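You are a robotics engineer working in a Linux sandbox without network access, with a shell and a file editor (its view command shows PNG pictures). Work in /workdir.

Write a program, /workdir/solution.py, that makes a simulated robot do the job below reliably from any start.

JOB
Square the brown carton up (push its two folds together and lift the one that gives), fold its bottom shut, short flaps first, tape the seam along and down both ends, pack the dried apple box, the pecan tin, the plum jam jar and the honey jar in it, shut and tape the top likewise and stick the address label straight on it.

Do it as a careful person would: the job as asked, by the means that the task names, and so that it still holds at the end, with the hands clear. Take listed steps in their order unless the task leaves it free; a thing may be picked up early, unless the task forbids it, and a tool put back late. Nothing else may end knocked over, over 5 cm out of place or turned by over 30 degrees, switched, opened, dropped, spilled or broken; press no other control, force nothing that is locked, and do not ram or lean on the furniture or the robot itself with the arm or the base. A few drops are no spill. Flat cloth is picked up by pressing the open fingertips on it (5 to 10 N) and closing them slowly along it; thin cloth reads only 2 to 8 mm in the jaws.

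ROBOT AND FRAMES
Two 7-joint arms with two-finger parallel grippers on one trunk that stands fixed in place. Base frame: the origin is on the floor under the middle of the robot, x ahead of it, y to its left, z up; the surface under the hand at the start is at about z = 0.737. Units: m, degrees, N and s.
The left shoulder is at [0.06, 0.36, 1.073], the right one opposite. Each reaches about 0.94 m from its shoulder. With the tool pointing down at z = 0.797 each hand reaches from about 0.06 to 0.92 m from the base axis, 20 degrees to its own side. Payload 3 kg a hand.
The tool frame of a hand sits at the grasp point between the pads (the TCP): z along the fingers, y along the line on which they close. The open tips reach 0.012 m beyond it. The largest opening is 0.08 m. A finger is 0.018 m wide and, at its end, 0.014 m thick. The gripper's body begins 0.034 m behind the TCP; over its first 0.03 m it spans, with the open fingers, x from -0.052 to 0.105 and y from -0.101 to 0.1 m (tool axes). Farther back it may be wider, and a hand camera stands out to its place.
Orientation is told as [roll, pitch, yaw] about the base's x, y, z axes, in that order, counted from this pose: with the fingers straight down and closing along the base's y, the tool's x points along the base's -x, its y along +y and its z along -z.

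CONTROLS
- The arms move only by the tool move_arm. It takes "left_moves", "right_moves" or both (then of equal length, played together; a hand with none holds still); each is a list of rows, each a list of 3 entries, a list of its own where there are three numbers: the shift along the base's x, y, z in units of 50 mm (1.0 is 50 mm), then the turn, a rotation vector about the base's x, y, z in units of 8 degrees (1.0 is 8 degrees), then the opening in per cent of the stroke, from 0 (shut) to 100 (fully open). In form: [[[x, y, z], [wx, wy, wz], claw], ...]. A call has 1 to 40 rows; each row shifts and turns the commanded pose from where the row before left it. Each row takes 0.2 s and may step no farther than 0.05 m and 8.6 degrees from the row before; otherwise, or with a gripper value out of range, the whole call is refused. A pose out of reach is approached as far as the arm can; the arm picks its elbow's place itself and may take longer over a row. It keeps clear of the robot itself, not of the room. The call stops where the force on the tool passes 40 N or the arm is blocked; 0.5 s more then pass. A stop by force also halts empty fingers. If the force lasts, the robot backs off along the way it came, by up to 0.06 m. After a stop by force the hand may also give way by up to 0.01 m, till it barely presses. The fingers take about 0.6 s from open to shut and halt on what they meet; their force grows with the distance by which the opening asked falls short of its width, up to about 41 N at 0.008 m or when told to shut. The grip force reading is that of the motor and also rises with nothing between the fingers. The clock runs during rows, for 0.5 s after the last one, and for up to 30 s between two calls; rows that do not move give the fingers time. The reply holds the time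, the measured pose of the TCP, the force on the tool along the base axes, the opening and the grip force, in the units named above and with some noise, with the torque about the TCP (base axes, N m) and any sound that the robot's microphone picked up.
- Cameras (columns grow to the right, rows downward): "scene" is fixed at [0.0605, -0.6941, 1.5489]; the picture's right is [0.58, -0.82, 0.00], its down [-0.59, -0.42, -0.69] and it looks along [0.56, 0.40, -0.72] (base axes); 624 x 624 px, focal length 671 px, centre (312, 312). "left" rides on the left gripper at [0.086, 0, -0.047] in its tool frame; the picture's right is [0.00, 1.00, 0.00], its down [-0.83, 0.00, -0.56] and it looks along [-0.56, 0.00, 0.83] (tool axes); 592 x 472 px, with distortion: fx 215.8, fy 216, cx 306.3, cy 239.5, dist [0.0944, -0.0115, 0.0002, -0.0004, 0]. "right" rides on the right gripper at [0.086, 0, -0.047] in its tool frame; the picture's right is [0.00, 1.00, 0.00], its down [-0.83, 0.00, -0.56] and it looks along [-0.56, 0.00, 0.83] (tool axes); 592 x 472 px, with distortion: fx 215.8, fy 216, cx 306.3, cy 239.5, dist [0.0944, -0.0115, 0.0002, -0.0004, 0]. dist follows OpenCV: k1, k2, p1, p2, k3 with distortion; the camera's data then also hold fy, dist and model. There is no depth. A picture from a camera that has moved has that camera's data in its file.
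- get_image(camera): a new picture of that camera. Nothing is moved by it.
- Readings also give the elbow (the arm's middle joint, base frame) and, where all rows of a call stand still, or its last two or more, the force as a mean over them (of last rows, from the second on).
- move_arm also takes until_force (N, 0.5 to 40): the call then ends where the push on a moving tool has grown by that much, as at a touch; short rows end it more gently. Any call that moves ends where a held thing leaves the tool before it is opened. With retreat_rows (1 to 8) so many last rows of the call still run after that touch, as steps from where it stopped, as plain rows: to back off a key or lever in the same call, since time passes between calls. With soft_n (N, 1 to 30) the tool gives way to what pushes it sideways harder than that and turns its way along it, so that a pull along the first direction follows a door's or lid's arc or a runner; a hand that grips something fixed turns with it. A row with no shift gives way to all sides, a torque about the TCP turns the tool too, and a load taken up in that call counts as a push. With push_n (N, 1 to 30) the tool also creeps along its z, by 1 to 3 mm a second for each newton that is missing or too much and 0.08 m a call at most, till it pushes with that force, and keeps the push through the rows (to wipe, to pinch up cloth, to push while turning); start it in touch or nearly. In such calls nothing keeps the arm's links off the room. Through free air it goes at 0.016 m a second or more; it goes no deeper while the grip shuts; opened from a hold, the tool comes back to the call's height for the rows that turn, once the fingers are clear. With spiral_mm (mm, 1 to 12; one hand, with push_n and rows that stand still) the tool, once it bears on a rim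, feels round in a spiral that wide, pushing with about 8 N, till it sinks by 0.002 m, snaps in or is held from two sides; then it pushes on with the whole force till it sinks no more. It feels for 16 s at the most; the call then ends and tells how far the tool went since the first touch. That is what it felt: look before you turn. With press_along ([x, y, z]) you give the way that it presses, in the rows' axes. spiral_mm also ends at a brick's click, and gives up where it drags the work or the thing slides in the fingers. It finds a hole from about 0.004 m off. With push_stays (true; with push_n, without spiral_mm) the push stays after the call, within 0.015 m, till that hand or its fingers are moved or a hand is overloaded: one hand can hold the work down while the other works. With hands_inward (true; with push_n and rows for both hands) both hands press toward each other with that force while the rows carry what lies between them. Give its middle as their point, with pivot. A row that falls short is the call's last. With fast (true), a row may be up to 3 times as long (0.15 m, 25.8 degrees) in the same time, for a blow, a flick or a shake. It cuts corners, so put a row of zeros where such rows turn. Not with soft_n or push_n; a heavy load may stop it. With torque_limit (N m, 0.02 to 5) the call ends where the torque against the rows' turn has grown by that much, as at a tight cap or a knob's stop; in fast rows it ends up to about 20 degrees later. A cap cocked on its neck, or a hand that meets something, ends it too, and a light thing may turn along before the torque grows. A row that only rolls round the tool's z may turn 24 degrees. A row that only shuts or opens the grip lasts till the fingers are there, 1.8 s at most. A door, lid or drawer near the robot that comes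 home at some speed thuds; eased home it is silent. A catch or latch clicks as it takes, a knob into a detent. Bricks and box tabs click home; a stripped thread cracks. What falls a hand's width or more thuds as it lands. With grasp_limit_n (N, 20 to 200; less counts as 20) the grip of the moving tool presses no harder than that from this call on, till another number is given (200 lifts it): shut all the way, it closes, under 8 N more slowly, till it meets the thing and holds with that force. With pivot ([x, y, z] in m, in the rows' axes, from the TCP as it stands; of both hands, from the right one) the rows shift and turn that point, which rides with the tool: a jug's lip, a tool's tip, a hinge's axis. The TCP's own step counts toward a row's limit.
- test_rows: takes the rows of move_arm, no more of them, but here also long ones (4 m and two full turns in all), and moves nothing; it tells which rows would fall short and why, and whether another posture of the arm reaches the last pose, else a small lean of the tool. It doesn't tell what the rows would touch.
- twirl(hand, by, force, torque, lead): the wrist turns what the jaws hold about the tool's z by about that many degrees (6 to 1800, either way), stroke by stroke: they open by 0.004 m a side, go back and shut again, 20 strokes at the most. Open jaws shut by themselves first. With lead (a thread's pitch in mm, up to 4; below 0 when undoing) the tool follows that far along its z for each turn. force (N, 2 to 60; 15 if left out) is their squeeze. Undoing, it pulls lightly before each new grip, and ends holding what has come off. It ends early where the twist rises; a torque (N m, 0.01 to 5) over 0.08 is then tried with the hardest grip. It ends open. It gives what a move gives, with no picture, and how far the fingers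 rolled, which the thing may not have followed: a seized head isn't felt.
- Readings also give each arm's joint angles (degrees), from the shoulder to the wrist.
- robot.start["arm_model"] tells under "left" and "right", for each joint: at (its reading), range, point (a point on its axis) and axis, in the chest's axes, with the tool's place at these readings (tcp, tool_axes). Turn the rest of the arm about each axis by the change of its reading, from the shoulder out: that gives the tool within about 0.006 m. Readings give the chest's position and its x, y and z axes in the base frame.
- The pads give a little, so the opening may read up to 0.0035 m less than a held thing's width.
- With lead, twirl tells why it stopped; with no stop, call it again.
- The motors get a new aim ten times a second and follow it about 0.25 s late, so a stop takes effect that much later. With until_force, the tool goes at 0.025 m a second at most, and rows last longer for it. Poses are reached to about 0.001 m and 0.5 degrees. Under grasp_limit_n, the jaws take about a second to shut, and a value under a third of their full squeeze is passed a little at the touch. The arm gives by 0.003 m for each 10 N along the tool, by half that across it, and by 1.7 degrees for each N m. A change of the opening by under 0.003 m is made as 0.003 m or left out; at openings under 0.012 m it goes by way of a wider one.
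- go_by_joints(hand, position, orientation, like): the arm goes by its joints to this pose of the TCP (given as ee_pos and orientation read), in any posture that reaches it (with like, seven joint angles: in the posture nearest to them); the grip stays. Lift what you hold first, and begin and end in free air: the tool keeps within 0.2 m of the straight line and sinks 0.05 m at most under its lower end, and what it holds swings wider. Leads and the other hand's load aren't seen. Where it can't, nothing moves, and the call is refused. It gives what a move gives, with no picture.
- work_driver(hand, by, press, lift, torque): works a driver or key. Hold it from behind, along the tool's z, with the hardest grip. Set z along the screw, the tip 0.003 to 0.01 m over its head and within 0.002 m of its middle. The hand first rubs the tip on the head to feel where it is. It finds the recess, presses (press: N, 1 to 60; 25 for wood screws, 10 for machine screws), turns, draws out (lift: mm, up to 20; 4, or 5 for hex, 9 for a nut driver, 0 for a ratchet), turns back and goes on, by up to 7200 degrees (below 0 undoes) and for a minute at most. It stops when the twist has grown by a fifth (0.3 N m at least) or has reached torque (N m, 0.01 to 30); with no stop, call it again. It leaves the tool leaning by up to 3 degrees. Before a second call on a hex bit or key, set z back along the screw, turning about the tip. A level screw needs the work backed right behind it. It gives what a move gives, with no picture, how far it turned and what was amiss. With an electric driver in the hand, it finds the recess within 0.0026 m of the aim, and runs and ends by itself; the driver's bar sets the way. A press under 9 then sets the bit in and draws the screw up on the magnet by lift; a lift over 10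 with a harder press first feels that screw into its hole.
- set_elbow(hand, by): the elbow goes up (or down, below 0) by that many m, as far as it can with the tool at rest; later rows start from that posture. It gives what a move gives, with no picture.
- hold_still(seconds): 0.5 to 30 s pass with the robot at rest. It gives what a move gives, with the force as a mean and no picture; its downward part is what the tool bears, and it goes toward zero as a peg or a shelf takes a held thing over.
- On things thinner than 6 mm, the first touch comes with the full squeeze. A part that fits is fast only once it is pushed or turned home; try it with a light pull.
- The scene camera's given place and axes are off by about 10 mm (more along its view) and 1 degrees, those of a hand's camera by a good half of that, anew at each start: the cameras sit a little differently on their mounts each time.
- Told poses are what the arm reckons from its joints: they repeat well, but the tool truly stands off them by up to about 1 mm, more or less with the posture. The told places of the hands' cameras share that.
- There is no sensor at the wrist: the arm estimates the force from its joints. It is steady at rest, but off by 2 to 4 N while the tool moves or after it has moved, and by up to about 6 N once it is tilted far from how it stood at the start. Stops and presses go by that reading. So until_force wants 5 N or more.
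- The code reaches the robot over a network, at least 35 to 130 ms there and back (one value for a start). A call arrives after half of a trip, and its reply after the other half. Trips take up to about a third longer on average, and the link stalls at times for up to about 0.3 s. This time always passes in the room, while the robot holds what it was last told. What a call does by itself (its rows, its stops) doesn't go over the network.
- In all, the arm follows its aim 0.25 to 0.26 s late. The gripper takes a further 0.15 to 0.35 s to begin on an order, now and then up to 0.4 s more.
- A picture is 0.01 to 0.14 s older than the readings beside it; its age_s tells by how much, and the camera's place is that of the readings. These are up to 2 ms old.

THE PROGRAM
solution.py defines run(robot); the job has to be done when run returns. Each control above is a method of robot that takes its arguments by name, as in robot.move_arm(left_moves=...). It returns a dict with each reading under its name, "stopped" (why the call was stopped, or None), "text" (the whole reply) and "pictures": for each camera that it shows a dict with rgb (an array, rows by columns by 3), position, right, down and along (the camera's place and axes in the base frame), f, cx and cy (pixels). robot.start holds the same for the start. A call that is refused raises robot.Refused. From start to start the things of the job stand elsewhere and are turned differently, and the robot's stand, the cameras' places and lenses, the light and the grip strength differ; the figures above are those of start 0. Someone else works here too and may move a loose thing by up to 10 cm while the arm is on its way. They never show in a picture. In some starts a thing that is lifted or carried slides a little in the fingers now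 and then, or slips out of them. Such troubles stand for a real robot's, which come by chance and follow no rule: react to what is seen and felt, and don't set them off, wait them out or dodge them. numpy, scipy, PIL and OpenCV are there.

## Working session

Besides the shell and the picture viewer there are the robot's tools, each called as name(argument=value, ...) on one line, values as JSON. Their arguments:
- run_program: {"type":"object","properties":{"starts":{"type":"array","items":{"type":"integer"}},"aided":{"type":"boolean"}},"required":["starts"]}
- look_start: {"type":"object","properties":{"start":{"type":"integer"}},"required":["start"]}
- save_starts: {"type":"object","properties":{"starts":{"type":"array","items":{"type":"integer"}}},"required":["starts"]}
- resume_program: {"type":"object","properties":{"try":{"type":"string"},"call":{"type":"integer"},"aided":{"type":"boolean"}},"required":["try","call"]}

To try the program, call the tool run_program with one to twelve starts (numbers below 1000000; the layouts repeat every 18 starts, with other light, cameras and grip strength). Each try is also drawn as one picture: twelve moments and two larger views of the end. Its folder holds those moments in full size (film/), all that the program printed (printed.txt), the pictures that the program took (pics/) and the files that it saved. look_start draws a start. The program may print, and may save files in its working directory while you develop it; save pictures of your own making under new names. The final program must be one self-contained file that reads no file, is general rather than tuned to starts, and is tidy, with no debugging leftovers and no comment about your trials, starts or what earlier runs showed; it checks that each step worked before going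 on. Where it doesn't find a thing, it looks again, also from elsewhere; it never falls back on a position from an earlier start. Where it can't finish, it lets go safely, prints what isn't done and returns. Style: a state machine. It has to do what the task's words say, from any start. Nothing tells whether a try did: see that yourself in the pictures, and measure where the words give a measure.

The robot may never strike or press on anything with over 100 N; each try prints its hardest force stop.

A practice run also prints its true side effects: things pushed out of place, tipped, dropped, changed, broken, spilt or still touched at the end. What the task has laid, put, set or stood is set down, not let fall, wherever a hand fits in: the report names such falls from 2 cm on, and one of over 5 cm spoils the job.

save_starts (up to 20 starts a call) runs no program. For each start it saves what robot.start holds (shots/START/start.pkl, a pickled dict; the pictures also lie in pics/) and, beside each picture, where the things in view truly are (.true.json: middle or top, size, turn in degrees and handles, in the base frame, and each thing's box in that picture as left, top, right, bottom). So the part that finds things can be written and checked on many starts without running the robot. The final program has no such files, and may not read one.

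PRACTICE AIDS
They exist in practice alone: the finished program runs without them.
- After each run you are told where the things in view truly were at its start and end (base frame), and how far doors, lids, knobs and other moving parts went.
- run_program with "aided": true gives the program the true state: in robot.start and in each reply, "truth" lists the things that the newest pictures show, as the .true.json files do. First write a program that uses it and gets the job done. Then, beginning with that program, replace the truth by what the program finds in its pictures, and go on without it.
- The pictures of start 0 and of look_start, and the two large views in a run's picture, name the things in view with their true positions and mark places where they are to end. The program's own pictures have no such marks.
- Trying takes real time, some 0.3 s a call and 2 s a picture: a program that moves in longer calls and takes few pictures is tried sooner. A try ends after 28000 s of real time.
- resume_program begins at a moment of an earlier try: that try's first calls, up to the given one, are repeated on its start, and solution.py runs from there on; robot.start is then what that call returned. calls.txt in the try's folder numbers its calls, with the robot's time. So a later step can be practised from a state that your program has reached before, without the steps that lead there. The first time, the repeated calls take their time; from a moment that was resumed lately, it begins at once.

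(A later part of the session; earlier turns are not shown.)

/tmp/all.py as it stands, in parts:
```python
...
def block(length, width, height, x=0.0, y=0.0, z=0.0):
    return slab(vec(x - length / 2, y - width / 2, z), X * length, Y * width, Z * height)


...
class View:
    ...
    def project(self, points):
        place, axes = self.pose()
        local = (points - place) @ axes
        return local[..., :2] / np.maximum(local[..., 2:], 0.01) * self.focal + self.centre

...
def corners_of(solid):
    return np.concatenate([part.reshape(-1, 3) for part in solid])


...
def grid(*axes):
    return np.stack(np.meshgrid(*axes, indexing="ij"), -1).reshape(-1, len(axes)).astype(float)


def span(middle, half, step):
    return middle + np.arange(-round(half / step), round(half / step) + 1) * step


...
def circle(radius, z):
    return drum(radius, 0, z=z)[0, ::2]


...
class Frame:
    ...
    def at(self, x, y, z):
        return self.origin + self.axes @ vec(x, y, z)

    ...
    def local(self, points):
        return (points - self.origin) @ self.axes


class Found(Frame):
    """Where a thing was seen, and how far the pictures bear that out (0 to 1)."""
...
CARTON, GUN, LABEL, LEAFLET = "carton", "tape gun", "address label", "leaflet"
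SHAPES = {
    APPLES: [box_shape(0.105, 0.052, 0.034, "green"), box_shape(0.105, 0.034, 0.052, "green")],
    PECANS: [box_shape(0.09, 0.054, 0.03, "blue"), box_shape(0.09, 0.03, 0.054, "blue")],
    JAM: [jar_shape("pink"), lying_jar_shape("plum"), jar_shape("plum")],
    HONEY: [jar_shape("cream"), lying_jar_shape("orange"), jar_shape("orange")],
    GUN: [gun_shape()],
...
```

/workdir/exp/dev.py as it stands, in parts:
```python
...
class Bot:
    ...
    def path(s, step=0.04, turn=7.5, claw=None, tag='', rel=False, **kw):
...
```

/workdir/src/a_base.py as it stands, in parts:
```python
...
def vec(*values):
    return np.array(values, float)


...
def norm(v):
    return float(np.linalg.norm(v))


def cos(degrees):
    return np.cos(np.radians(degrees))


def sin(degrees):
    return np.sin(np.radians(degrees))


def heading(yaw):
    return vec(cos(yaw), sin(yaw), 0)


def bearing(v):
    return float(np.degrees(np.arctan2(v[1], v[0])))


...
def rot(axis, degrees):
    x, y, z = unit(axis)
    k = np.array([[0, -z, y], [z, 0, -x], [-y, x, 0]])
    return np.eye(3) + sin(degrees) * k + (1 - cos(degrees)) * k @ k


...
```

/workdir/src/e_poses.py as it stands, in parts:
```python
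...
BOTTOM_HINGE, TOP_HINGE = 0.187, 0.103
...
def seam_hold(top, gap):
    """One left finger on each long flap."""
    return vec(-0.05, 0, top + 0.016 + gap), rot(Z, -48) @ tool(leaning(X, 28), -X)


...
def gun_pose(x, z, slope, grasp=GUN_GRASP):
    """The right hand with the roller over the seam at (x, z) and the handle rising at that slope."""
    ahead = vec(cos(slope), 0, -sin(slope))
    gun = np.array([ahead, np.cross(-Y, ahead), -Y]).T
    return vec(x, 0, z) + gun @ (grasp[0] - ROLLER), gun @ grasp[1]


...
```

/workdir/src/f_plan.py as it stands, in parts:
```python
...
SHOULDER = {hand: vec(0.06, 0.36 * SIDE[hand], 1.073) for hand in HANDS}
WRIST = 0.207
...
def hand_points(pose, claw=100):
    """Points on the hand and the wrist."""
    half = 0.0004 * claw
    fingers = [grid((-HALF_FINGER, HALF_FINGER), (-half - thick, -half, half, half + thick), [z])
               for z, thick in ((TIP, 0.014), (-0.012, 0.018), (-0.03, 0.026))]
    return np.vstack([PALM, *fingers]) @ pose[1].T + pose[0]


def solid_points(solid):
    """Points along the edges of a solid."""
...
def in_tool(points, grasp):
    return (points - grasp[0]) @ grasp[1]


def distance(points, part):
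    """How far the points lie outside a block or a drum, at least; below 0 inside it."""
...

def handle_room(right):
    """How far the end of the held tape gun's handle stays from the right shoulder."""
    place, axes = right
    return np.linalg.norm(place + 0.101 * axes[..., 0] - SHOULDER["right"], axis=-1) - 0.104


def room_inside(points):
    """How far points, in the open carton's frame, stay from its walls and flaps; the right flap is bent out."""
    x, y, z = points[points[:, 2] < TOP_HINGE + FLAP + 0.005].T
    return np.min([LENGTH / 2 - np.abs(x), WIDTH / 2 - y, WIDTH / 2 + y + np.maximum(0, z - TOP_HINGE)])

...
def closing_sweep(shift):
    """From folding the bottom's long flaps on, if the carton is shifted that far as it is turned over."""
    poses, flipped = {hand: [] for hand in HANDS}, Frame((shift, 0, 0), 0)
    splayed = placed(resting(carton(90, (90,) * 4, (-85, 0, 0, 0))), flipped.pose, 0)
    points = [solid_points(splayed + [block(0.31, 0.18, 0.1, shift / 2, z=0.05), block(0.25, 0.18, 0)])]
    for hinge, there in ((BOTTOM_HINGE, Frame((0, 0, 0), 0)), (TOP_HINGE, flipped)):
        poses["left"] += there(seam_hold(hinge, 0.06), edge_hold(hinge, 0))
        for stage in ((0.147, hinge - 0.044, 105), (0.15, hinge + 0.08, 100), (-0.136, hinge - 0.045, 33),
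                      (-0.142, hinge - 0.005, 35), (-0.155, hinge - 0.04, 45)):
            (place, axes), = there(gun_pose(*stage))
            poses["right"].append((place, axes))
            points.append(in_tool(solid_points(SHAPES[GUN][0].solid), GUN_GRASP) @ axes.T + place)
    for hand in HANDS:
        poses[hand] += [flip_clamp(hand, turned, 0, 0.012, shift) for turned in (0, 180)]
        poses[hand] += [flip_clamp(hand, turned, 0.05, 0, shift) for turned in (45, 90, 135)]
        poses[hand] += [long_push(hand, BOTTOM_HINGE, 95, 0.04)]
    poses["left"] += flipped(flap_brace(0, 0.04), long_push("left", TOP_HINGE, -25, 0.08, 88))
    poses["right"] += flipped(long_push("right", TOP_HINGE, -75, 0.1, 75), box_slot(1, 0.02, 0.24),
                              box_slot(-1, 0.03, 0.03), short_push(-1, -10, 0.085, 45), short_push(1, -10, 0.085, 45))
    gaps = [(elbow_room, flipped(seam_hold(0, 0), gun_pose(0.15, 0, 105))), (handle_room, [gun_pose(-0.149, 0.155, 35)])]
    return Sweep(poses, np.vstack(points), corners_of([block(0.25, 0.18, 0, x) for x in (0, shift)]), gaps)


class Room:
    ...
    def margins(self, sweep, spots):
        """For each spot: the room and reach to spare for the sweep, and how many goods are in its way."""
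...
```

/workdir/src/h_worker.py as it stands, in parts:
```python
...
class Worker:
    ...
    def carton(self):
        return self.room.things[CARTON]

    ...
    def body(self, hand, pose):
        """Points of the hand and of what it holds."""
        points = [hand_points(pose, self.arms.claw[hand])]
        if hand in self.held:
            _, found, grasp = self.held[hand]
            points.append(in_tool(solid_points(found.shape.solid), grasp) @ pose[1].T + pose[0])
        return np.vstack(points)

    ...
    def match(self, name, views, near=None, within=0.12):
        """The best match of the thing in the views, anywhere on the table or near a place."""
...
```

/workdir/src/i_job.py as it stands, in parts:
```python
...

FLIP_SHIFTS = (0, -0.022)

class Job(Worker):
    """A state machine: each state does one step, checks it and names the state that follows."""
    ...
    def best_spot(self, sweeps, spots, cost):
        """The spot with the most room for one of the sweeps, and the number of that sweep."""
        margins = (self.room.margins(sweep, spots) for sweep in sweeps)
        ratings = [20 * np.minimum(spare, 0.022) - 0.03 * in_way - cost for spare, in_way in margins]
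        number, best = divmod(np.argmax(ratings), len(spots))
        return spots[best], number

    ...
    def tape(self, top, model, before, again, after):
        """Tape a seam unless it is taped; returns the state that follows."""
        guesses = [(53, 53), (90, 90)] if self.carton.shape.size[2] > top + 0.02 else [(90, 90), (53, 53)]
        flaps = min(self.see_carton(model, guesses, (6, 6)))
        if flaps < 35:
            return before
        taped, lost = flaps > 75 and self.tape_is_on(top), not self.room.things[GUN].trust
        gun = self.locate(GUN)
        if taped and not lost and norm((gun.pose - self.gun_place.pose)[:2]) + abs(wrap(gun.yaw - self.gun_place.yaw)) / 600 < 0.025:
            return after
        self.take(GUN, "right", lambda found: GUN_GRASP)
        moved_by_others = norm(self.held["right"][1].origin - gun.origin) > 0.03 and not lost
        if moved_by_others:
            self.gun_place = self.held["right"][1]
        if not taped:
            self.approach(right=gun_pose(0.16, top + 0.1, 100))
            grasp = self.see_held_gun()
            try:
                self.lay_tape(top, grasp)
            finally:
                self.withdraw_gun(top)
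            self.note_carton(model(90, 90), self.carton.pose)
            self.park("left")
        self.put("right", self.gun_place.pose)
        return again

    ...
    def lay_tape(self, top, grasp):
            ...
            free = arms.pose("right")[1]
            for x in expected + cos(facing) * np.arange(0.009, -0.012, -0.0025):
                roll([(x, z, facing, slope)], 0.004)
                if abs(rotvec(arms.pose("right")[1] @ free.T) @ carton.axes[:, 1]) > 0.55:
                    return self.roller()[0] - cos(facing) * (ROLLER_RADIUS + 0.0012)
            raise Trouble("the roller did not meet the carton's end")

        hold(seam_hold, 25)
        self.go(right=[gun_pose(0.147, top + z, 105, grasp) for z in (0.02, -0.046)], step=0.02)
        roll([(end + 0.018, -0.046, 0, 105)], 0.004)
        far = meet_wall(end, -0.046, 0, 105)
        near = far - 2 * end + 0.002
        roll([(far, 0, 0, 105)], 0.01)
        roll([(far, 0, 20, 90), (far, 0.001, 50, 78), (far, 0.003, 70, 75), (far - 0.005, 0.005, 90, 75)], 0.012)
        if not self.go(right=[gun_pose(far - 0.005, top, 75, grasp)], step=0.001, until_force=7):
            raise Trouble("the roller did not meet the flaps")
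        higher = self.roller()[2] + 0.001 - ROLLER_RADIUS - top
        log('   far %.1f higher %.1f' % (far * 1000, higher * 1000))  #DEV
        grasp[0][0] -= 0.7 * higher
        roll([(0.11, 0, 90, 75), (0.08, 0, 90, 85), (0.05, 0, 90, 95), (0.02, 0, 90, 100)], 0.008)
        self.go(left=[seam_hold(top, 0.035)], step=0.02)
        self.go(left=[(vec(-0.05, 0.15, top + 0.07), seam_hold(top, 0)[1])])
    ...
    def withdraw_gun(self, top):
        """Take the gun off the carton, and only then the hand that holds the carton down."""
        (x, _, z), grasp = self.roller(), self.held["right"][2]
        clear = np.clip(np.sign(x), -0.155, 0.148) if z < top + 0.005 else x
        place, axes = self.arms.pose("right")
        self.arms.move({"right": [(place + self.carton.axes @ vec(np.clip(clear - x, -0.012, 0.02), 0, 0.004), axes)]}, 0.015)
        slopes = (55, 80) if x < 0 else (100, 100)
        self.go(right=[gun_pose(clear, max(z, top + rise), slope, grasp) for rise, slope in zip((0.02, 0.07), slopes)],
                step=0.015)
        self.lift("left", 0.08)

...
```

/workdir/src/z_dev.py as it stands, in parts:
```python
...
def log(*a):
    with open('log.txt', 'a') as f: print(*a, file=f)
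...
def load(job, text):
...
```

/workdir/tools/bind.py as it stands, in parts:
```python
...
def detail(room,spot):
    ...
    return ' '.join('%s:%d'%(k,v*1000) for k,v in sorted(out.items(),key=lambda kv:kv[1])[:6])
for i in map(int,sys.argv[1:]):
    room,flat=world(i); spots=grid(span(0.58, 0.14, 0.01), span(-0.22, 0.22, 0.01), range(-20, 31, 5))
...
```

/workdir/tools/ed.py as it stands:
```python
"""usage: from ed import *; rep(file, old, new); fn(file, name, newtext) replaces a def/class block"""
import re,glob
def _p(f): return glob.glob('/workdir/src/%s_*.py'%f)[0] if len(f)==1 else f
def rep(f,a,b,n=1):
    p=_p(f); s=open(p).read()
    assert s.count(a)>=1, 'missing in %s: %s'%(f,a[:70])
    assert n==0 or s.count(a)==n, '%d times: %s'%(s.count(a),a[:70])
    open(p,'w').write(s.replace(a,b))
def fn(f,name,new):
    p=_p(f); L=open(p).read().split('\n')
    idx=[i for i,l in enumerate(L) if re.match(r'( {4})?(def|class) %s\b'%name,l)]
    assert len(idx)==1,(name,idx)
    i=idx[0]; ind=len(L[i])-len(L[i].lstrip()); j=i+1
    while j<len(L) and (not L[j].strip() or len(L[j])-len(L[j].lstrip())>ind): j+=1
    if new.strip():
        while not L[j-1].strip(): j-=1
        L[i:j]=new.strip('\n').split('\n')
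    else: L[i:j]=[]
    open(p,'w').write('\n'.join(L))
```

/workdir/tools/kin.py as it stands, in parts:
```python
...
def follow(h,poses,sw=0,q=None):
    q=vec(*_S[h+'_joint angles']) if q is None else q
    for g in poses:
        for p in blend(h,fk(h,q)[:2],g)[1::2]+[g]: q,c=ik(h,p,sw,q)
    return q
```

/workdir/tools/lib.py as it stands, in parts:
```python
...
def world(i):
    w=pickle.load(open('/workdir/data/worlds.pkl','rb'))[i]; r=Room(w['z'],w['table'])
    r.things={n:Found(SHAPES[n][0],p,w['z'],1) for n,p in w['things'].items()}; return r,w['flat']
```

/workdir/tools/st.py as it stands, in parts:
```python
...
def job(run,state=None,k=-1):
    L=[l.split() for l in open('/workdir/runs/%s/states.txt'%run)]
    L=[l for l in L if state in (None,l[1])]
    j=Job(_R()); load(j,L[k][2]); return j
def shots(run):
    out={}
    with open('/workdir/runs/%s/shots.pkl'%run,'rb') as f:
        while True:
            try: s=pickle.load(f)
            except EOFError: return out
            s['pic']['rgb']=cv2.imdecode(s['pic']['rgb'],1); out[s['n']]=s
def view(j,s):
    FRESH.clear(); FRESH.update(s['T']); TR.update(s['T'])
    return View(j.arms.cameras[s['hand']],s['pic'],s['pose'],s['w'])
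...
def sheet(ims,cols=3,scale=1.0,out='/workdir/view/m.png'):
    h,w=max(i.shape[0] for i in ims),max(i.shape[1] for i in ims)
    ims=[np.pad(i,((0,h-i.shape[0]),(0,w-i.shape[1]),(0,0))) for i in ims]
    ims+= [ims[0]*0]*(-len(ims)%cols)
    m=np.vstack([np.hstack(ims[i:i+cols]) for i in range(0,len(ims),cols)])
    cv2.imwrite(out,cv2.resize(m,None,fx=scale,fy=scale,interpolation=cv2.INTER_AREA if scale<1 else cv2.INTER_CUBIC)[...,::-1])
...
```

```bash
cd /workdir && cat > /tmp/a.py <<'EOF'
exec(open('/workdir/tools/st.py').read())
np.set_printoptions(precision=3)
j=job('071_start1004','tape_top',0); print(j.spot,j.flip_shift,j.room.table,j.carton.pose)
L=j.room.things[LEAFLET]
goal=j.carton(gun_pose(.147,TOP_HINGE+.0015-.046,105))[0]; print(goal[0])
for pose in (goal,(vec(.738,-.209,1.039),goal[1]),(vec(.729,-.21,1.042),goal[1])):
    P=hand_points(pose,30); d=distance(P,L.blocks[0]); k=np.argsort(d)[:3]
    print(d[k],in_tool(P[k],pose).tolist(),L.local(P[k[0]]))
print(L.blocks[0])
S=shots('071_start1004')
for n,s in S.items():
    if 'leaflet' in s['T']: t=s['T']['leaflet']; print(n,t['centre'],t['size'],t['yaw'],t['foot_top_z'],end=' | ') if n<12 or n>520 else 0
EOF
python3 /tmp/a.py | cut -c1-900; cat tools/kin.py | head -30; grep -E "^#(551|552) " runs/071_start1004/log.txt; grep -E "leant" runs/071_start1004/log.txt | sed -n '6,20p' | cut -c1-200
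```

```text
[ 0.52 -0.24 10.  ] -0.022 0.7444081199888999 [ 0.508 -0.242 10.561]
[ 0.733 -0.2    0.981]
[-0.008  0.001  0.005] [[-0.0185410196624968, 0.057063390977709245, -0.26000000000000006], [0.01854101966249686, 0.05706339097770927, -0.26000000000000006], [-0.029999999999999964, 0.10000000000000002, -0.10000000000000003]] [ 0.117 -0.043  0.204]
[0.013 0.025 0.025] [[-0.0185410196624968, 0.05706339097770924, -0.26000000000000006], [0.018541019662496862, 0.05706339097770928, -0.26], [-0.029999999999999964, 0.10000000000000003, -0.1]] [ 0.124 -0.05   0.262]
[0.022 0.031 0.034] [[-0.0185410196624968, 0.05706339097770924, -0.26000000000000006], [0.018541019662496834, 0.05706339097770917, -0.26], [-0.029999999999999964, 0.10000000000000003, -0.1]] [ 0.116 -0.053  0.265]
[[[ 0.68  -0.587  0.744]
  [ 0.768 -0.174  0.744]
  [ 0.905 -0.203  1.009]
  [ 0.818 -0.616  1.009]]

 [[ 0.827 -0.618  0.665]
  [ 0.914 -0.205  0.665]
  [ 1.052 -0.234  0.929]
  [ 0.965 -0.647  0.929]]]
2 [0.813, -0.403, 0.877] [0.42, 0.193, 0.265] -102.0 [0.744, 1.009] | 3 [0.813, -0.403, 0.877] [0.42, 0.193, 0.265] -102.0 [0.744, 1.009] | 11 [0.813, -0.403, 0.877] [0.42, 0.193, 0.265] -102.0 [0.744, 1.009] | 542 [0.835, -0.233, 0.877] [0.42, 0.193, 0.265] -111.0 [0.744, 1.009] | 544 [0.835, -0.233, 0.877] [0.42, 0.193, 0.265] -111.0 [0.744, 1.009] | 580 [0.838, -0.227, 0.877] [0.42, 0.193, 0.265] -111.0 [0.744, 1.009] | 582 [0.838, -0.227, 0.877] [0.42, 0.193, 0.265] -111.0 [0.744, 1.009] | 617 [0.838, -0.227, 0.877] [0.42, 0.193, 0.265] -111.0 [0.744, 1.009] | 619 [0.838, -0.227, 0.877] [0.42, 0.193, 0.265] -111.0 [0.744, 1.009] | 664 [0.845, -0.227, 0.877] [0.42, 0.193, 0.265] -110.0 [0.744, 1.009] | 666 [0.845, -0.227, 0.877] [0.42, 0.193, 0.265] -110.0 [0.744, 1.009] | 670 [0.845, -0.227, 0.877] [0.42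, 0.193, 0.265] -110.0 [0.744, 1.009] | 678 [0.845, -0.227, 0.877] [0.42, 0.193, 
"""offline kinematics: postures along the elbow swivel"""
exec(open('/workdir/tools/lib.py').read())
from scipy.optimize import least_squares
_S=pickle.load(open('/workdir/shots/0/start.pkl','rb')); AM=_S['arm_model']; CH=vec(0,0,1.073)
def fk(h,q):
    m=AM[h]; R=np.eye(3); t=np.zeros(3); P=[]
    for j,a in enumerate(q):
        p=vec(*m['point'][j]); P.append(R@p+t+CH); r=rot(m['axis'][j],a-m['at'][j]); t=t+R@(p-r@p); R=R@r
    return R@vec(*m['tcp'])+t+CH,R@np.array(m['tool_axes']).T,P
def swivel(h,q):
    P=fk(h,q)[2]; s=SHOULDER[h]; a=unit(P[5]-s); e=P[3]-s; e=e-a*(a@e); u=unit(Z-a*a[2]); return np.degrees(np.arctan2(-SIDE[h]*np.cross(u,e)@a,u@e))
def ik(h,pose,sw,q0):
    def f(q):
        p,R,_=fk(h,q); return np.r_[(p-pose[0])*1000,rotvec(R@pose[1].T),wrap(swivel(h,q)-sw)]
    r=least_squares(f,q0); return r.x,r.cost
def follow(h,poses,sw=0,q=None):
    q=vec(*_S[h+'_joint angles']) if q is None else q
    for g in poses:
        for p in blend(h,fk(h,q)[:2],g)[1::2]+[g]: q,c=ik(h,p,sw,q)
    return q
#551 lay_tape R 738,-209,1039 F2,2,-8 w22 M0.2,0.0,0.4 e54 btf88 ftf88 c528,-333,796 y-169 t90 !! the right wrist leant on something, up to 42 N stopped in row 9 (right hand): the arm was blocked (hand on something outside); the commanded pose is now the measured one 
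#552 withdraw_gun R 729,-210,1042 F2,1,-8 w22 M0.2,0.0,0.4 btf88 ftf88 c528,-333,796 y-169 t90 !! the right wrist leant on something, up to 9 N 
#551 lay_tape R 738,-209,1039 F2,2,-8 w22 M0.2,0.0,0.4 e54 btf88 ftf88 c528,-333,796 y-169 t90 !! the right wrist leant on something, up to 42 N stopped in row 9 (right hand): the arm was blocked (han
#552 withdraw_gun R 729,-210,1042 F2,1,-8 w22 M0.2,0.0,0.4 btf88 ftf88 c528,-333,796 y-169 t90 !! the right wrist leant on something, up to 9 N 
#589 lay_tape R 738,-209,1032 F2,2,-8 w22 M0.3,0.0,0.4 e47 btf88 ftf88 c528,-333,796 y-169 t90 !! the right wrist leant on something, up to 42 N stopped in row 9 (right hand): the arm was blocked (han
#590 withdraw_gun R 732,-210,1035 F4,1,-7 w22 btf88 ftf88 c528,-333,796 y-169 t90 !! the right wrist leant on something, up to 9 N 
#626 lay_tape R 734,-207,1011 F3,1,-8 w22 M0.4,0.1,0.3 e31 btf87 ftf87 c528,-333,796 y-169 t90 !! the right wrist leant on something, up to 13 N stopped in row 9 (right hand): the arm was blocked; the
```

```bash
cd /workdir && cat > tools/moved.py <<'EOF'
"""moved.py RUN : bystanders whose true place changed during a run"""
import pickle,glob,sys,numpy as np
for f in sorted(glob.glob('/workdir/runs/%s_*/shots.pkl'%sys.argv[1])):
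    last={}; out=[]
    with open(f,'rb') as h:
        while True:
            try: s=pickle.load(h)
            except EOFError: break
            for n,t in s['T'].items():
                if 'centre' not in t or any(w in n for w in ('carton','jar','tin','apple','address','tape gun')): continue
                c=np.array(t['centre'])
                if n in last and np.linalg.norm(c-last[n][1])>.0025: out.append('%s #%d-%d(%s) %s'%(n,last[n][0],s['n'],s['state'],((c-last[n][1])*1000).round()))
                last[n]=s['n'],c
    if out: print(f.split('/')[-2],'; '.join(out))
EOF
for r in 066 067 068 069 070 071; do python3 tools/moved.py $r; done | cut -c1-400; sed -n 704,727p runs/071_start1004/log.txt | cut -c1-170
```

```text
070_start1040 leaflet #277-321(tape_bottom) [28.  5.  0.]
071_start1004 leaflet #171-179(tape_bottom) [ 10. 156.   0.]; leaflet #227-239(tape_bottom) [6. 4. 0.]; leaflet #453-542(tape_top) [ 6. 10.  0.]; leaflet #544-580(tape_top) [3. 6. 0.]; leaflet #619-664(tape_top) [7. 0. 0.]
071_start1040 leaflet #158-166(tape_bottom) [  4. 127.   0.]; leaflet #221-234(tape_bottom) [4. 3. 0.]; leaflet #628-653(tape_top) [ 8. -5.  0.]
== tape_top @526 t1089 real1504
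#527 >look L 426,-124,1127 F-0,-1,-1 w80 | R 425,-359,1127 F0,1,0 w80 btf53 ftf53 ltf88 rtf88 c528,-333,796 y-169 t90  
#528 >look R 425,-358,1127 F-0,-0,0 w80 btf53 ftf53 ltf88 rtf88 c528,-333,796 y-169 t90  SET_ELBOW
    joints 26,-37,-21,143,-14,74,-42
#529 pic left
#530 pic right
   see carton 0.508,-0.248,10.790 [50.7 52.3] trust 0.75 err -0,-0 yaw -0.2 | btf53 ftf53 ltf88 lw87 rtf88
#531 >park L 370,499,1099 F0,-1,0 w80 btf53 ftf53 ltf88 lw87 rtf88 c528,-333,796 y-169 t90  
#532 >look R 618,-694,1041 F0,1,-0 w80 ftf53 c528,-333,796 y-169 t90  
#533 pic right
   see tape gun 0.625,-0.697,359.312 trust 0.89 shape0 err 1,1 0.3 
#534 >take R 536,-723,853 F1,0,-1 w80 ftf53 c528,-333,796 y-169 t90  
#535 pic right
   see tape gun 0.622,-0.697,-0.862 trust 0.80 shape0 err -2,1 0.1 
#536 >take R 535,-723,833 F-1,0,-1 w48 ftf53 c528,-333,796 y-169 t90  
#537 take R 534,-723,774 F1,-0,-1 w48 ftf53 c528,-333,796 y-169 t90  
#538 take R 534,-723,774 F0,1,0 w22 ftf53 c528,-333,796 y-169 t90  
#539 take R 534,-723,803 F-0,-0,-3 w22 ftf53 c528,-333,796 y-169 t90  
#540 >approach R 732,-205,1135 F3,1,-7 w22 btf53 ftf53 ltf88 lw87 c528,-333,796 y-169 t90  
#541 >look L 676,-28,1121 F1,2,-2 w80 btf53 ftf53 ltf88 lw87 c528,-333,796 y-169 t90  
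#542 pic left
#543 >look L 568,-93,1122 F0,1,0 w80 btf53 ftf53 ltf88 lw87 rtf88 c528,-333,796 y-169 t90  
#544 pic left
   held gun [-3.7  3.2  0.6] 0.58 true [ 1.9 -0.   0.1]
```

```bash
cd /workdir && grep -E -A1 "^#(17[0-9]|22[7-9]|23[0-9]) " runs/071_start1004/log.txt | grep -v '^--' | cut -c1-200; cat > /tmp/a.py <<'EOF'
exec(open('/workdir/tools/st.py').read())
S=shots('071_start1004')
for n,s in S.items():
    if 'leaflet' in s['T'] and 150<n<300: t=s['T']['leaflet']; print(n,t['centre'],t['yaw'],end=' | ')
EOF
python3 /tmp/a.py
```

```text
#170 >take R 534,-721,854 F0,1,-1 w80 fbf53 c536,-324,880 y11 t90  
#171 pic right
   see tape gun 0.621,-0.695,-0.797 trust 0.80 shape0 err -1,0 0.2 
#172 >take R 533,-720,833 F-0,1,1 w48 fbf53 c536,-324,880 y11 t90  
#173 take R 533,-721,774 F-0,-0,0 w48  c536,-324,880 y11 t90  
#174 take R 533,-720,773 F-1,1,4 w22 M0.4,0.2,0.3  c536,-324,880 y11 t90  
#175 take R 532,-720,803 F0,1,-4 w22  c536,-324,880 y11 t90  
#176 >approach R 748,-196,1219 F3,1,-7 w22 bbf53 fbf53 c536,-324,880 y11 t90  
#177 >approach R 749,-197,1219 F3,1,-7 w22 bbf53 fbf53 c536,-324,880 y11 t90  
#178 >look L 692,-20,1206 F0,2,-1 w80 bbf53 fbf53 c536,-324,880 y11 t90  
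#179 pic left
#180 >look L 583,-84,1206 F2,2,1 w80 bbf53 fbf53 lw87 c536,-324,880 y11 t90  
#227 pic right
   tape [68.  68.1 69.1 69.5] [array([0.1, 2. ], dtype=float32), array([51.3, 61.1], dtype=float32)]
#228 >look R 619,-693,1040 F0,1,-1 w80  c536,-325,880 y11 t90  
#229 pic right
   see tape gun 0.626,-0.695,-0.138 trust 0.90 shape0 err 1,1 0.9 
#230 >take R 538,-722,853 F1,1,0 w80  c536,-325,880 y11 t90  
#231 pic right
   see tape gun 0.624,-0.695,-0.367 trust 0.81 shape0 err -2,1 0.6 
#232 >take R 535,-721,834 F-0,-1,-0 w48  c536,-325,880 y11 t90  
#233 take R 536,-722,774 F-1,1,1 w48  c536,-325,880 y11 t90  
#234 take R 536,-722,774 F-0,-0,-0 w22  c536,-325,880 y11 t90  
#235 take R 535,-722,803 F-0,0,-5 w22  c536,-325,880 y11 t90  
#236 >approach R 749,-197,1219 F4,2,-8 w22 M0.3,-0.1,0.5  c536,-325,880 y11 t90  
#237 >approach R 749,-197,1219 F3,2,-7 w22 M0.3,-0.1,0.4  c536,-325,880 y11 t90  
#238 >look L 694,-20,1206 F1,2,-0 w80  c536,-325,880 y11 t90  
#239 pic left
#240 >look L 584,-84,1206 F0,0,0 w80 lw87 c536,-325,880 y11 t90  
169 [0.813, -0.403, 0.877] -102.0 | 171 [0.813, -0.403, 0.877] -102.0 | 179 [0.823, -0.247, 0.877] -113.0 | 181 [0.823, -0.247, 0.877] -113.0 | 227 [0.823, -0.247, 0.877] -113.0 | 239 [0.829, -0.243, 0.877] -112.0 | 241 [0.829, -0.243, 0.877] -112.0 | 292 [0.829, -0.243, 0.877] -112.0 | 
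```

```bash
cd /workdir && cat > /tmp/a.py <<'EOF'
exec(open('/workdir/tools/kin.py').read())
import re
D=[]
for f in sorted(glob.glob('/workdir/runs/06[4-9]_*/log.txt')+glob.glob('/workdir/runs/07*/log.txt')):
    L=open(f).read().split('\n'); yaw=None
    for i,l in enumerate(L):
        m=re.match(r'   see carton [-\d.]+,[-\d.]+,([-\d.]+)',l)
        if m: yaw=float(m[1])
        if l.startswith('   near'):
            m=re.match(r'#\d+ lay_tape R ([-\d]+),([-\d]+),(\d+)',L[i+1])
            if not m: continue
            p=vec(*map(float,m.groups()))/1000; lean=[int(x) for x in re.findall(r'leant on something, up to (\d+)',' '.join(L[i-8:i+6]))]
            if p[0]<.3: D.append((f.split('/')[-2],p,yaw,max(lean,default=0)))
out=[]
for n,p,yaw,lean in D:
    axes=rot(Z,yaw)@gun_pose(0,0,33)[1]; end=p+.101*axes[:,0]-SHOULDER['right']; b=bearing(p-WRIST*axes[:,2]-SHOULDER['right'])
    g=[]
    for off in (0,-15,-30):
        a=heading(b+off+90); g.append(norm(end-a*np.clip(end@a,-.075,.075)))
    out.append((g[1],n,p*1000,yaw,lean,b,np.array(g)*1000,end*1000))
for o in sorted(out,key=lambda o:o[0])[:26]: print(o[1],o[2].round(),'yaw%.0f lean%d bear%.0f'%o[3:6],o[6].round(),o[7].round())
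n,p,yaw,_=D[-1]; print(n,follow('right',[(vec(.7,-.25,1.15),gun_pose(0,0,100)[1]),(vec(.251,-.292,1.026),rot(Z,10)@gun_pose(0,0,33)[1])]))
EOF
python3 /tmp/a.py
```

```text
068_start1014 [ 237. -332. 1010.] yaw4 lean4 bear-43 [54. 35. 22.] [93. 22. -8.]
070_start1014 [ 242. -336. 1009.] yaw5 lean9 bear-42 [61. 43. 28.] [98. 17. -9.]
070_start1017 [ 249. -323. 1024.] yaw5 lean0 bear-40 [63. 46. 35.] [105.  30.   6.]
070_start1014 [ 240. -354. 1012.] yaw6 lean0 bear-45 [70. 51. 33.] [96. -3. -6.]
071_start1004 [ 251. -291. 1025.] yaw10 lean0 bear-31 [71. 55. 46.] [108.  54.   7.]
071_start1004 [ 251. -292. 1026.] yaw11 lean11 bear-31 [71. 55. 46.] [108.  52.   8.]
068_start1007 [ 252. -289. 1017.] yaw10 lean0 bear-30 [71. 55. 48.] [108.  57.  -1.]
071_start1040 [ 256. -294. 1017.] yaw4 lean0 bear-33 [70. 56. 51.] [112.  59.  -1.]
071_start1040 [ 257. -294. 1017.] yaw5 lean8 bear-33 [72. 57. 52.] [113.  59.  -1.]
071_start1017 [ 279. -295. 1026.] yaw5 lean0 bear-31 [96. 81. 73.] [135.  58.   8.]
071_start1014 [ 287. -302. 1011.] yaw-0 lean0 bear-33 [101.  87.  79.] [142.  58.  -7.]
071_start1017 [ 252. -295.  942.] yaw4 lean0 bear-35 [100.  92.  90.] [107.  60. -76.]
068_start1072 [ 280. -262. 1012.] yaw10 lean0 bear-22 [109.  94.  86.] [137.  83.  -6.]
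068_start1007 [ 247. -298.  934.] yaw10 lean0 bear-33 [106.  97.  93.] [103.  48. -84.]
071_start1025 [ 265. -281.  945.] yaw5 lean0 bear-29 [111. 101.  98.] [121.  71. -73.]
071_start1025 [ 290. -265. 1028.] yaw5 lean0 bear-24 [117. 103.  96.] [146.  88.  10.]
071_start1014 [ 268. -301.  925.] yaw-2 lean0 bear-36 [122. 114. 113.] [123.  62. -93.]
068_start1072 [ 285. -272.  929.] yaw10 lean0 bear-24 [143. 131. 124.] [142.  73. -89.]
068_start1070 [ 278. -194. 1024.] yaw15 lean0 bear-7 [145. 131. 124.] [136. 144.   6.]
068_start1070 [ 280. -190.  938.] yaw13 lean0 bear-7 [170. 158. 152.] [138. 151. -80.]
071_start1040 [-36.04 -18.66   0.01 168.61  48.1  111.12 -35.12]
```

```bash
cd /workdir && cat > /tmp/e5.py <<'EOF'
import sys; sys.path.insert(0,'tools')
from ed import *
fn('f','handle_room','''
def handle_room(right):
    """How far the end of the held tape gun's handle stays from the right shoulder, which lies across the arm."""
    place, axes = right
    end = place + 0.101 * axes[..., 0] - SHOULDER["right"]
    across = np.cross(Z, place - WRIST * axes[..., 2] - SHOULDER["right"])
    across /= np.linalg.norm(across, axis=-1, keepdims=True)
    nearest = across * np.clip((end * across).sum(-1, keepdims=True), -0.075, 0.075)
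    return np.linalg.norm(end - nearest, axis=-1) - 0.078
''')
rep('f','gun_pose(-0.149, 0.155, 35)','gun_pose(-0.129, 0.145, 33)')
rep('f','corners_of([block(0.25, 0.18, 0, x) for x in (0, shift)])','corners_of([block(0.25, 0.18, 0), block(0.19, 0.18, 0, shift)])')
rep('h','solid_points(found.shape.solid), grasp','solid_points(found.shape.bounds), grasp')
rep('i','FLIP_SHIFTS = (0, -0.022)','FLIP_SHIFTS = (0, -0.025, -0.05)')
EOF
python3 /tmp/e5.py; python3 tools/bind.py 14 17 9 6 7 | tr -s ' ' | cut -c1-150
```

```text
14 2 2.6s [ 0.52 -0.39 0. ] elbow_room:6 leafl[ 317 -100 266]:7 handle_room:9 l3w:12 l10r:18 feet:19
17 1 2.9s [ 0.56 -0.24 5. ] tape [ -24 -289 32]:5 addre[ 75 218 76]:6 r8f:7 r3f:10 r2f:17 leafl[ 292 -100 182]:20
9 1 2.5s [ 0.55 -0.27 5. ] tape [ -55 -351 71]:13 leafl[ 292 -100 182]:13 r8f:14 r3f:15 handle_room:17 r2f:22
6 2 2.8s [ 0.56 -0.29 5. ] tape [ -19 -264 27]:10 l3w:16 r8f:17 addre[ 0 342 94]:22 l9w:27 handle_room:27
7 2 2.5s [ 0.59 -0.25 5. ] r8f:15 tape [ -19 -264 27]:15 r0r:16 r1r:19 r9f:30 l3f:32
```

```bash
cd /workdir && cat > /tmp/e6.py <<'EOF'
import sys; sys.path.insert(0,'tools')
from ed import *
rep('f','''    return np.linalg.norm(end - nearest, axis=-1) - 0.078''','''    return np.linalg.norm([end - nearest, end * (1, 1, 0)], axis=-1).min(0) - 0.078''')
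rep('f','''from the right shoulder, which lies across the arm.''','''from the right shoulder's post and crosspiece.''')
rep('f','''    gaps = [(elbow_room, flipped(seam_hold(0, 0), gun_pose(0.15, 0, 105))), (handle_room, [gun_pose(-0.129, 0.145, 33)])]''',
'''    gaps = [(elbow_room, flipped(seam_hold(0, 0), gun_pose(0.15, 0, 105))),
            (handle_room, [gun_pose(-0.129, 0.145, 33)]), (handle_room, flipped(gun_pose(-0.135, 0.095, 35)))]''')
EOF
python3 /tmp/e6.py; python3 tools/bind.py $(seq 0 17) | tr -s ' ' | cut -c1-130
```

```text
0 1 2.3s [ 0.58 -0.18 10. ] r0r:15 leafl[ 292 -100 182]:17 r1r:19 tape [ -25 -351 71]:19 feet:23 l3f:29
1 1 1.7s [ 0.6 -0.26 0. ] feet:19 r0r:20 r8f:21 r1r:23 r3f:27 r2f:34
2 1 2.4s [ 0.57 -0.16 10. ] r8f:16 tape [ -54 -289 32]:18 r3f:22 r0r:24 r1r:28 r2f:28
3 1 1.6s [ 0.63 -0.22 -5. ] r0r:13 r8f:13 r1r:15 tape [ 50 -218 76]:18 r18w:22 r3f:22
4 1 1.3s [ 0.65 -0.22 -10. ] r0r:11 r18w:11 feet:14 r17w:15 r1r:15 r8f:19
5 1 2.1s [ 0.56 -0.25 5. ] r8f:14 r3f:15 tape [ 5 -289 32]:15 feet:17 handle_room:18 r2f:23
6 1 2.7s [ 0.56 -0.3 0. ] handle_room:8 tape [ 5 -259 54]:8 r8f:10 addre[-25 381 80]:11 r3f:11 r2f:19
7 2 2.6s [ 0.59 -0.25 5. ] r8f:15 tape [ -19 -264 27]:15 r0r:16 handle_room:17 r1r:19 r9f:30
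8 1 2.6s [ 0.55 -0.09 15. ] addre[100 189 92]:14 r8f:15 tape [ 4 -351 71]:16 r3f:20 r0r:21 l3w:23
9 1 2.4s [ 0.55 -0.23 10. ] leafl[ 292 -100 182]:9 handle_room:10 l3w:10 l9w:15 l1w:17 tape [ -55 -375 77]:19
10 1 2.6s [ 0.57 -0.2 10. ] tape [ 10 -300 75]:17 l3w:22 addre[ 10 339 83]:23 r8f:24 r0r:24 r1r:26
11 0 2.1s [ 0.57 -0.27 5. ] tape [ -30 -327 64]:21 feet:28 r5r:28 r3f:32 l9f:33 r0r:33
12 1 1.6s [ 0.61 -0.2 0. ] r8f:15 r0r:17 feet:17 tape [ -54 -289 32]:19 r3f:21 r1r:21
13 1 2.0s [ 0.59 -0.28 0. ] tape [ -55 -327 64]:21 r8f:24 r0r:26 r3f:27 feet:28 r1r:31
14 1 2.5s [ 0.51 -0.36 5. ] handle_room:-2 l3w:-1 leafl[ 292 -100 182]:1 l9w:2 elbow_room:4 l1w:4
15 1 1.4s [ 0.64 -0.26 -10. ] r8f:13 r0r:15 feet:16 r1r:18 r18w:19 r3f:20
16 1 1.8s [ 0.59 -0.32 -5. ] tape [ 5 -264 27]:15 r8f:18 l10r:19 r3f:20 feet:22 r2f:28
17 1 2.8s [ 0.56 -0.24 5. ] tape [ -24 -289 32]:5 addre[ 75 218 76]:6 r8f:7 r3f:10 r2f:17 handle_room:18
```

```bash
cd /workdir && cat > /tmp/a.py <<'EOF'
exec(open('/workdir/tools/st.py').read())
np.set_printoptions(precision=3)
A=rot(Z,10.8)@gun_pose(0,0,105)[1]
for c,yaw,p in (((.838,-.227),-21,(.738,-.209,1.039)),((.838,-.227),-21,(.738,-.209,1.032)),((.845,-.227),-20,(.734,-.207,1.011))):
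    L=Found(SHAPES[LEAFLET][0],[*(vec(*c)-.091*heading(yaw)[:2]),yaw],.744,1)
    pose=(vec(*p),A); P=hand_points(pose,30); d=distance(P,L.blocks[0]); k=np.argsort(d)[:3]
    print(d[k],in_tool(P[k],pose).round(3).tolist(),L.local(P[k[0]]))
EOF
python3 /tmp/a.py; cat > /tmp/b.py <<'EOF'
import sys; sys.argv=sys.argv[:1]
exec(open('/workdir/tools/bind.py').read().split('for i in map')[0])
for s in (-.025,-.03,-.035,-.04):
    sw=closing_sweep(s); out=[]
    for i in range(18):
        room,_=world(i); J=Job.__new__(Job); J.room=room
        spots=grid(span(0.58, 0.14, 0.01), span(-0.22, 0.22, 0.01), np.arange(-20, 31, 2.5))
        spot,k=J.best_spot([sw],spots,.002*abs(spots[:,2]-5)); out.append(int(1000*room.margins(sw,spot[None])[0][0]))
        if i==14: d=spot,detail(room,spot)
    print(s,out,*d)
EOF
python3 /tmp/b.py
```

```text
[0.001 0.002 0.007] [[-0.049, 0.035, -0.22], [-0.019, 0.057, -0.22], [-0.03, 0.1, -0.1]] [ 0.125 -0.195  0.239]
[-0.004 -0.002  0.004] [[-0.019, 0.057, -0.22], [-0.049, 0.035, -0.22], [-0.03, 0.1, -0.1]] [ 0.15  -0.179  0.255]
[-0.01   0.001  0.005] [[-0.019, 0.057, -0.22], [-0.049, 0.035, -0.22], [-0.03, 0.1, -0.1]] [ 0.136 -0.182  0.234]
-0.025 [18, 20, 18, 14, 11, 14, 8, 12, 14, 9, 17, 21, 14, 21, -2, 13, 15, 5] [ 0.51 -0.39  2.5 ] leafl[ 292 -100  182]:-2 elbow_room:-1 handle_room:4 l3w:4 l9w:8 l1w:10
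-0.03 [15, 20, 16, 11, 11, 13, 6, 15, 13, 11, 18, 21, 10, 21, -2, 11, 14, 4] [ 0.51 -0.39  2.5 ] elbow_room:-2 handle_room:0 leafl[ 287 -100  182]:1 l3w:3 l9w:8 l1w:10
-0.035 [15, 18, 16, 10, 9, 15, 6, 12, 13, 8, 16, 20, 8, 21, -1, 8, 13, 4] [ 0.52 -0.38  2.5 ] handle_room:-1 leafl[ 282 -100  182]:-1 elbow_room:3 l3w:6 l9w:12 l1w:14
-0.04 [13, 16, 15, 7, 7, 13, 6, 15, 13, 9, 14, 19, 8, 17, -2, 6, 14, 4] [ 0.52 -0.39  2.5 ] elbow_room:-2 handle_room:0 leafl[ 277 -100  182]:1 l3w:3 l9w:11 l10r:13
```

```bash
cd /workdir && cat > /tmp/a.py <<'EOF'
exec(open('/workdir/tools/st.py').read())
j=job('071_start1012','tape_top',0); S=shots('071_start1012')
import re
L=open('/workdir/runs/071_start1012/log.txt').read().split('\n')
i=[k for k,l in enumerate(L) if 'held gun' in l][0]; print('\n'.join(l[:100] for l in L[i-7:i+1]))
n=int(L[i-3].split()[0][1:]); v=view(j,S[n]); j=job('071_start1012','tape_bottom',0)
top=BOTTOM_HINGE+.0015
c=j.carton.at(.16,0,top+.1); pts=np.vstack([c+j.carton.axes@vec(.012*cos(a),.025,.012*sin(a)) for a in range(0,360,45)]+[c+j.carton.axes@vec(-.012,.025,z) for z in np.arange(0,.061,.01)])
im=np.clip(v.rgb,0,255).astype(np.uint8); u=v.project(c[None])[0].astype(int); x0,y0=u[0]-70,u[1]-110
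crop=cv2.resize(im[y0:y0+150,x0:x0+140],None,fx=6,fy=6,interpolation=cv2.INTER_CUBIC)
for p in v.project(pts): cv2.circle(crop,(int((p[0]-x0+.5)*6),int((p[1]-y0+.5)*6)),2,(0,255,0),-1)
sheet([crop],1)
EOF
python3 /tmp/a.py
```

```text
#184 take R 732,-508,766 F-0,-1,-1 w22 fbf53 rbf88 c633,-285,873 y-10 t90  
#185 take R 731,-508,796 F0,-0,-4 w22 fbf53 lw87 rbf88 c633,-285,873 y-10 t90  
#186 >approach R 874,-240,1210 F-3,-5,0 w22 bbf53 fbf53 rbf88 c633,-285,873 y-10 t90  
#187 >look L 749,-84,1197 F-0,2,-2 w80 bbf53 fbf53 lw87 rbf88 c633,-285,873 y-10 t90  
#188 pic left
#189 >look L 755,-79,1197 F0,-0,-2 w80 bbf53 fbf53 lw87 rbf88 c633,-285,873 y-10 t90  
#190 pic left
   held gun [-1.1  0.9  0.3] 0.64 true [ 1.7 -0.7  0.1]
```

View /workdir/view/m.png

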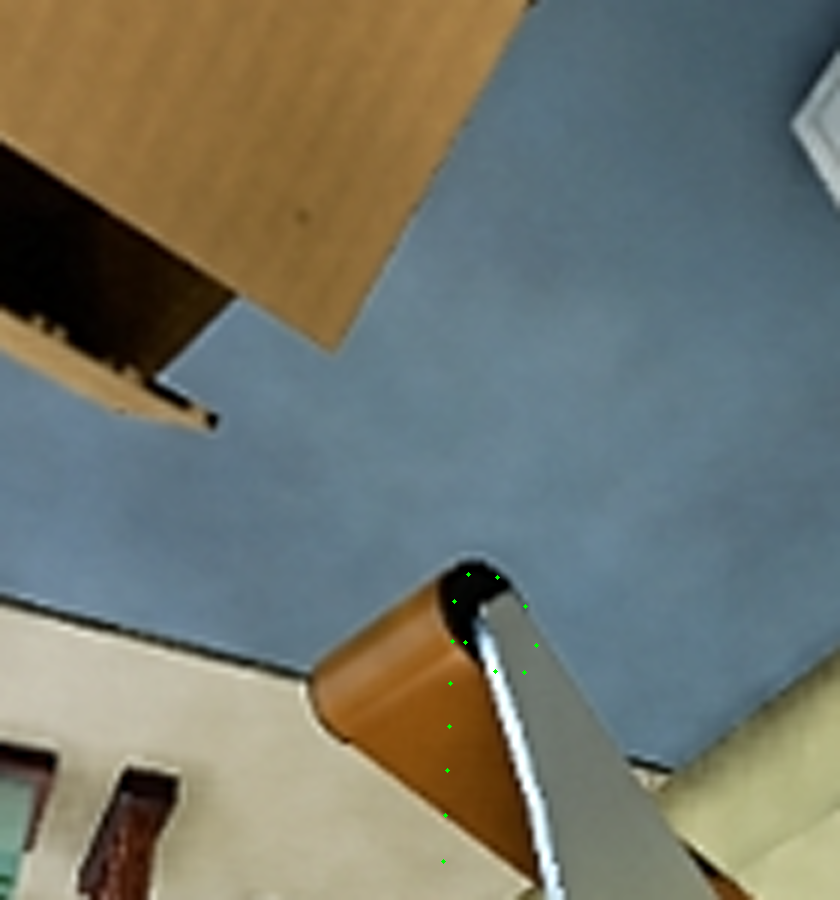

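```bash
cd /workdir && cat > /tmp/e7.py <<'EOF'
import sys; sys.path.insert(0,'tools')
from ed import *
rep('f','(0.147, hinge - 0.044, 105), (0.15, hinge + 0.08, 100)','(0.147, hinge - 0.044, 97), (0.155, hinge + 0.1, 97)')
rep('f','gun_pose(0.15, 0, 105)','gun_pose(0.17, 0, 97)')
rep('i','gun_pose(0.16, top + 0.1, 100)','gun_pose(0.155, top + 0.1, 97)')
rep('i','top + z, 105, grasp','top + z, 97, grasp')
rep('i','-0.046, 0, 105)','-0.046, 0, 97)',2)
rep('i','(far, 0, 0, 105)','(far, 0, 0, 97)')
rep('i','(far, 0, 20, 90)','(far, 0, 20, 88)')
rep('i','else (100, 100)','else (97, 97)')
EOF
python3 /tmp/e7.py; sed -i 's/(-.025,-.03,-.035,-.04)/(0,-.015,-.025,-.035)/; s/31, 2.5/31, 5/' /tmp/b.py; python3 /tmp/b.py
```

```text
0 [18, 21, 21, 15, 13, 16, 6, 15, 14, 14, 13, 21, 17, 21, 2, 13, 17, 0] [ 0.51 -0.36  5.  ] l9w:2 l1w:4 l3w:4 tape [  30 -327   64]:6 leafl[ 298 -100  205]:7 elbow_room:10
-0.015 [19, 21, 20, 18, 12, 16, 6, 15, 12, 18, 17, 24, 17, 21, 8, 16, 17, 4] [ 0.54 -0.22 10.  ] leafl[ 242 -260  221]:8 addre[147  90  50]:8 handle_room:9 r3f:11 l3w:13 r8f:15
-0.025 [19, 20, 18, 13, 12, 14, 8, 12, 14, 19, 17, 21, 14, 21, 6, 15, 15, 5] [ 0.54 -0.34  5.  ] leafl[ 273 -100  205]:6 handle_room:6 tape [   4 -327   64]:6 l3w:9 l9w:13 l1w:15
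-0.035 [18, 16, 16, 10, 8, 15, 6, 12, 13, 19, 16, 20, 13, 21, 5, 10, 15, 4] [ 0.55 -0.34  5.  ] leafl[ 263 -100  205]:5 tape [  -5 -327   64]:6 handle_room:7 l3w:9 l9w:15 l1w:17
```

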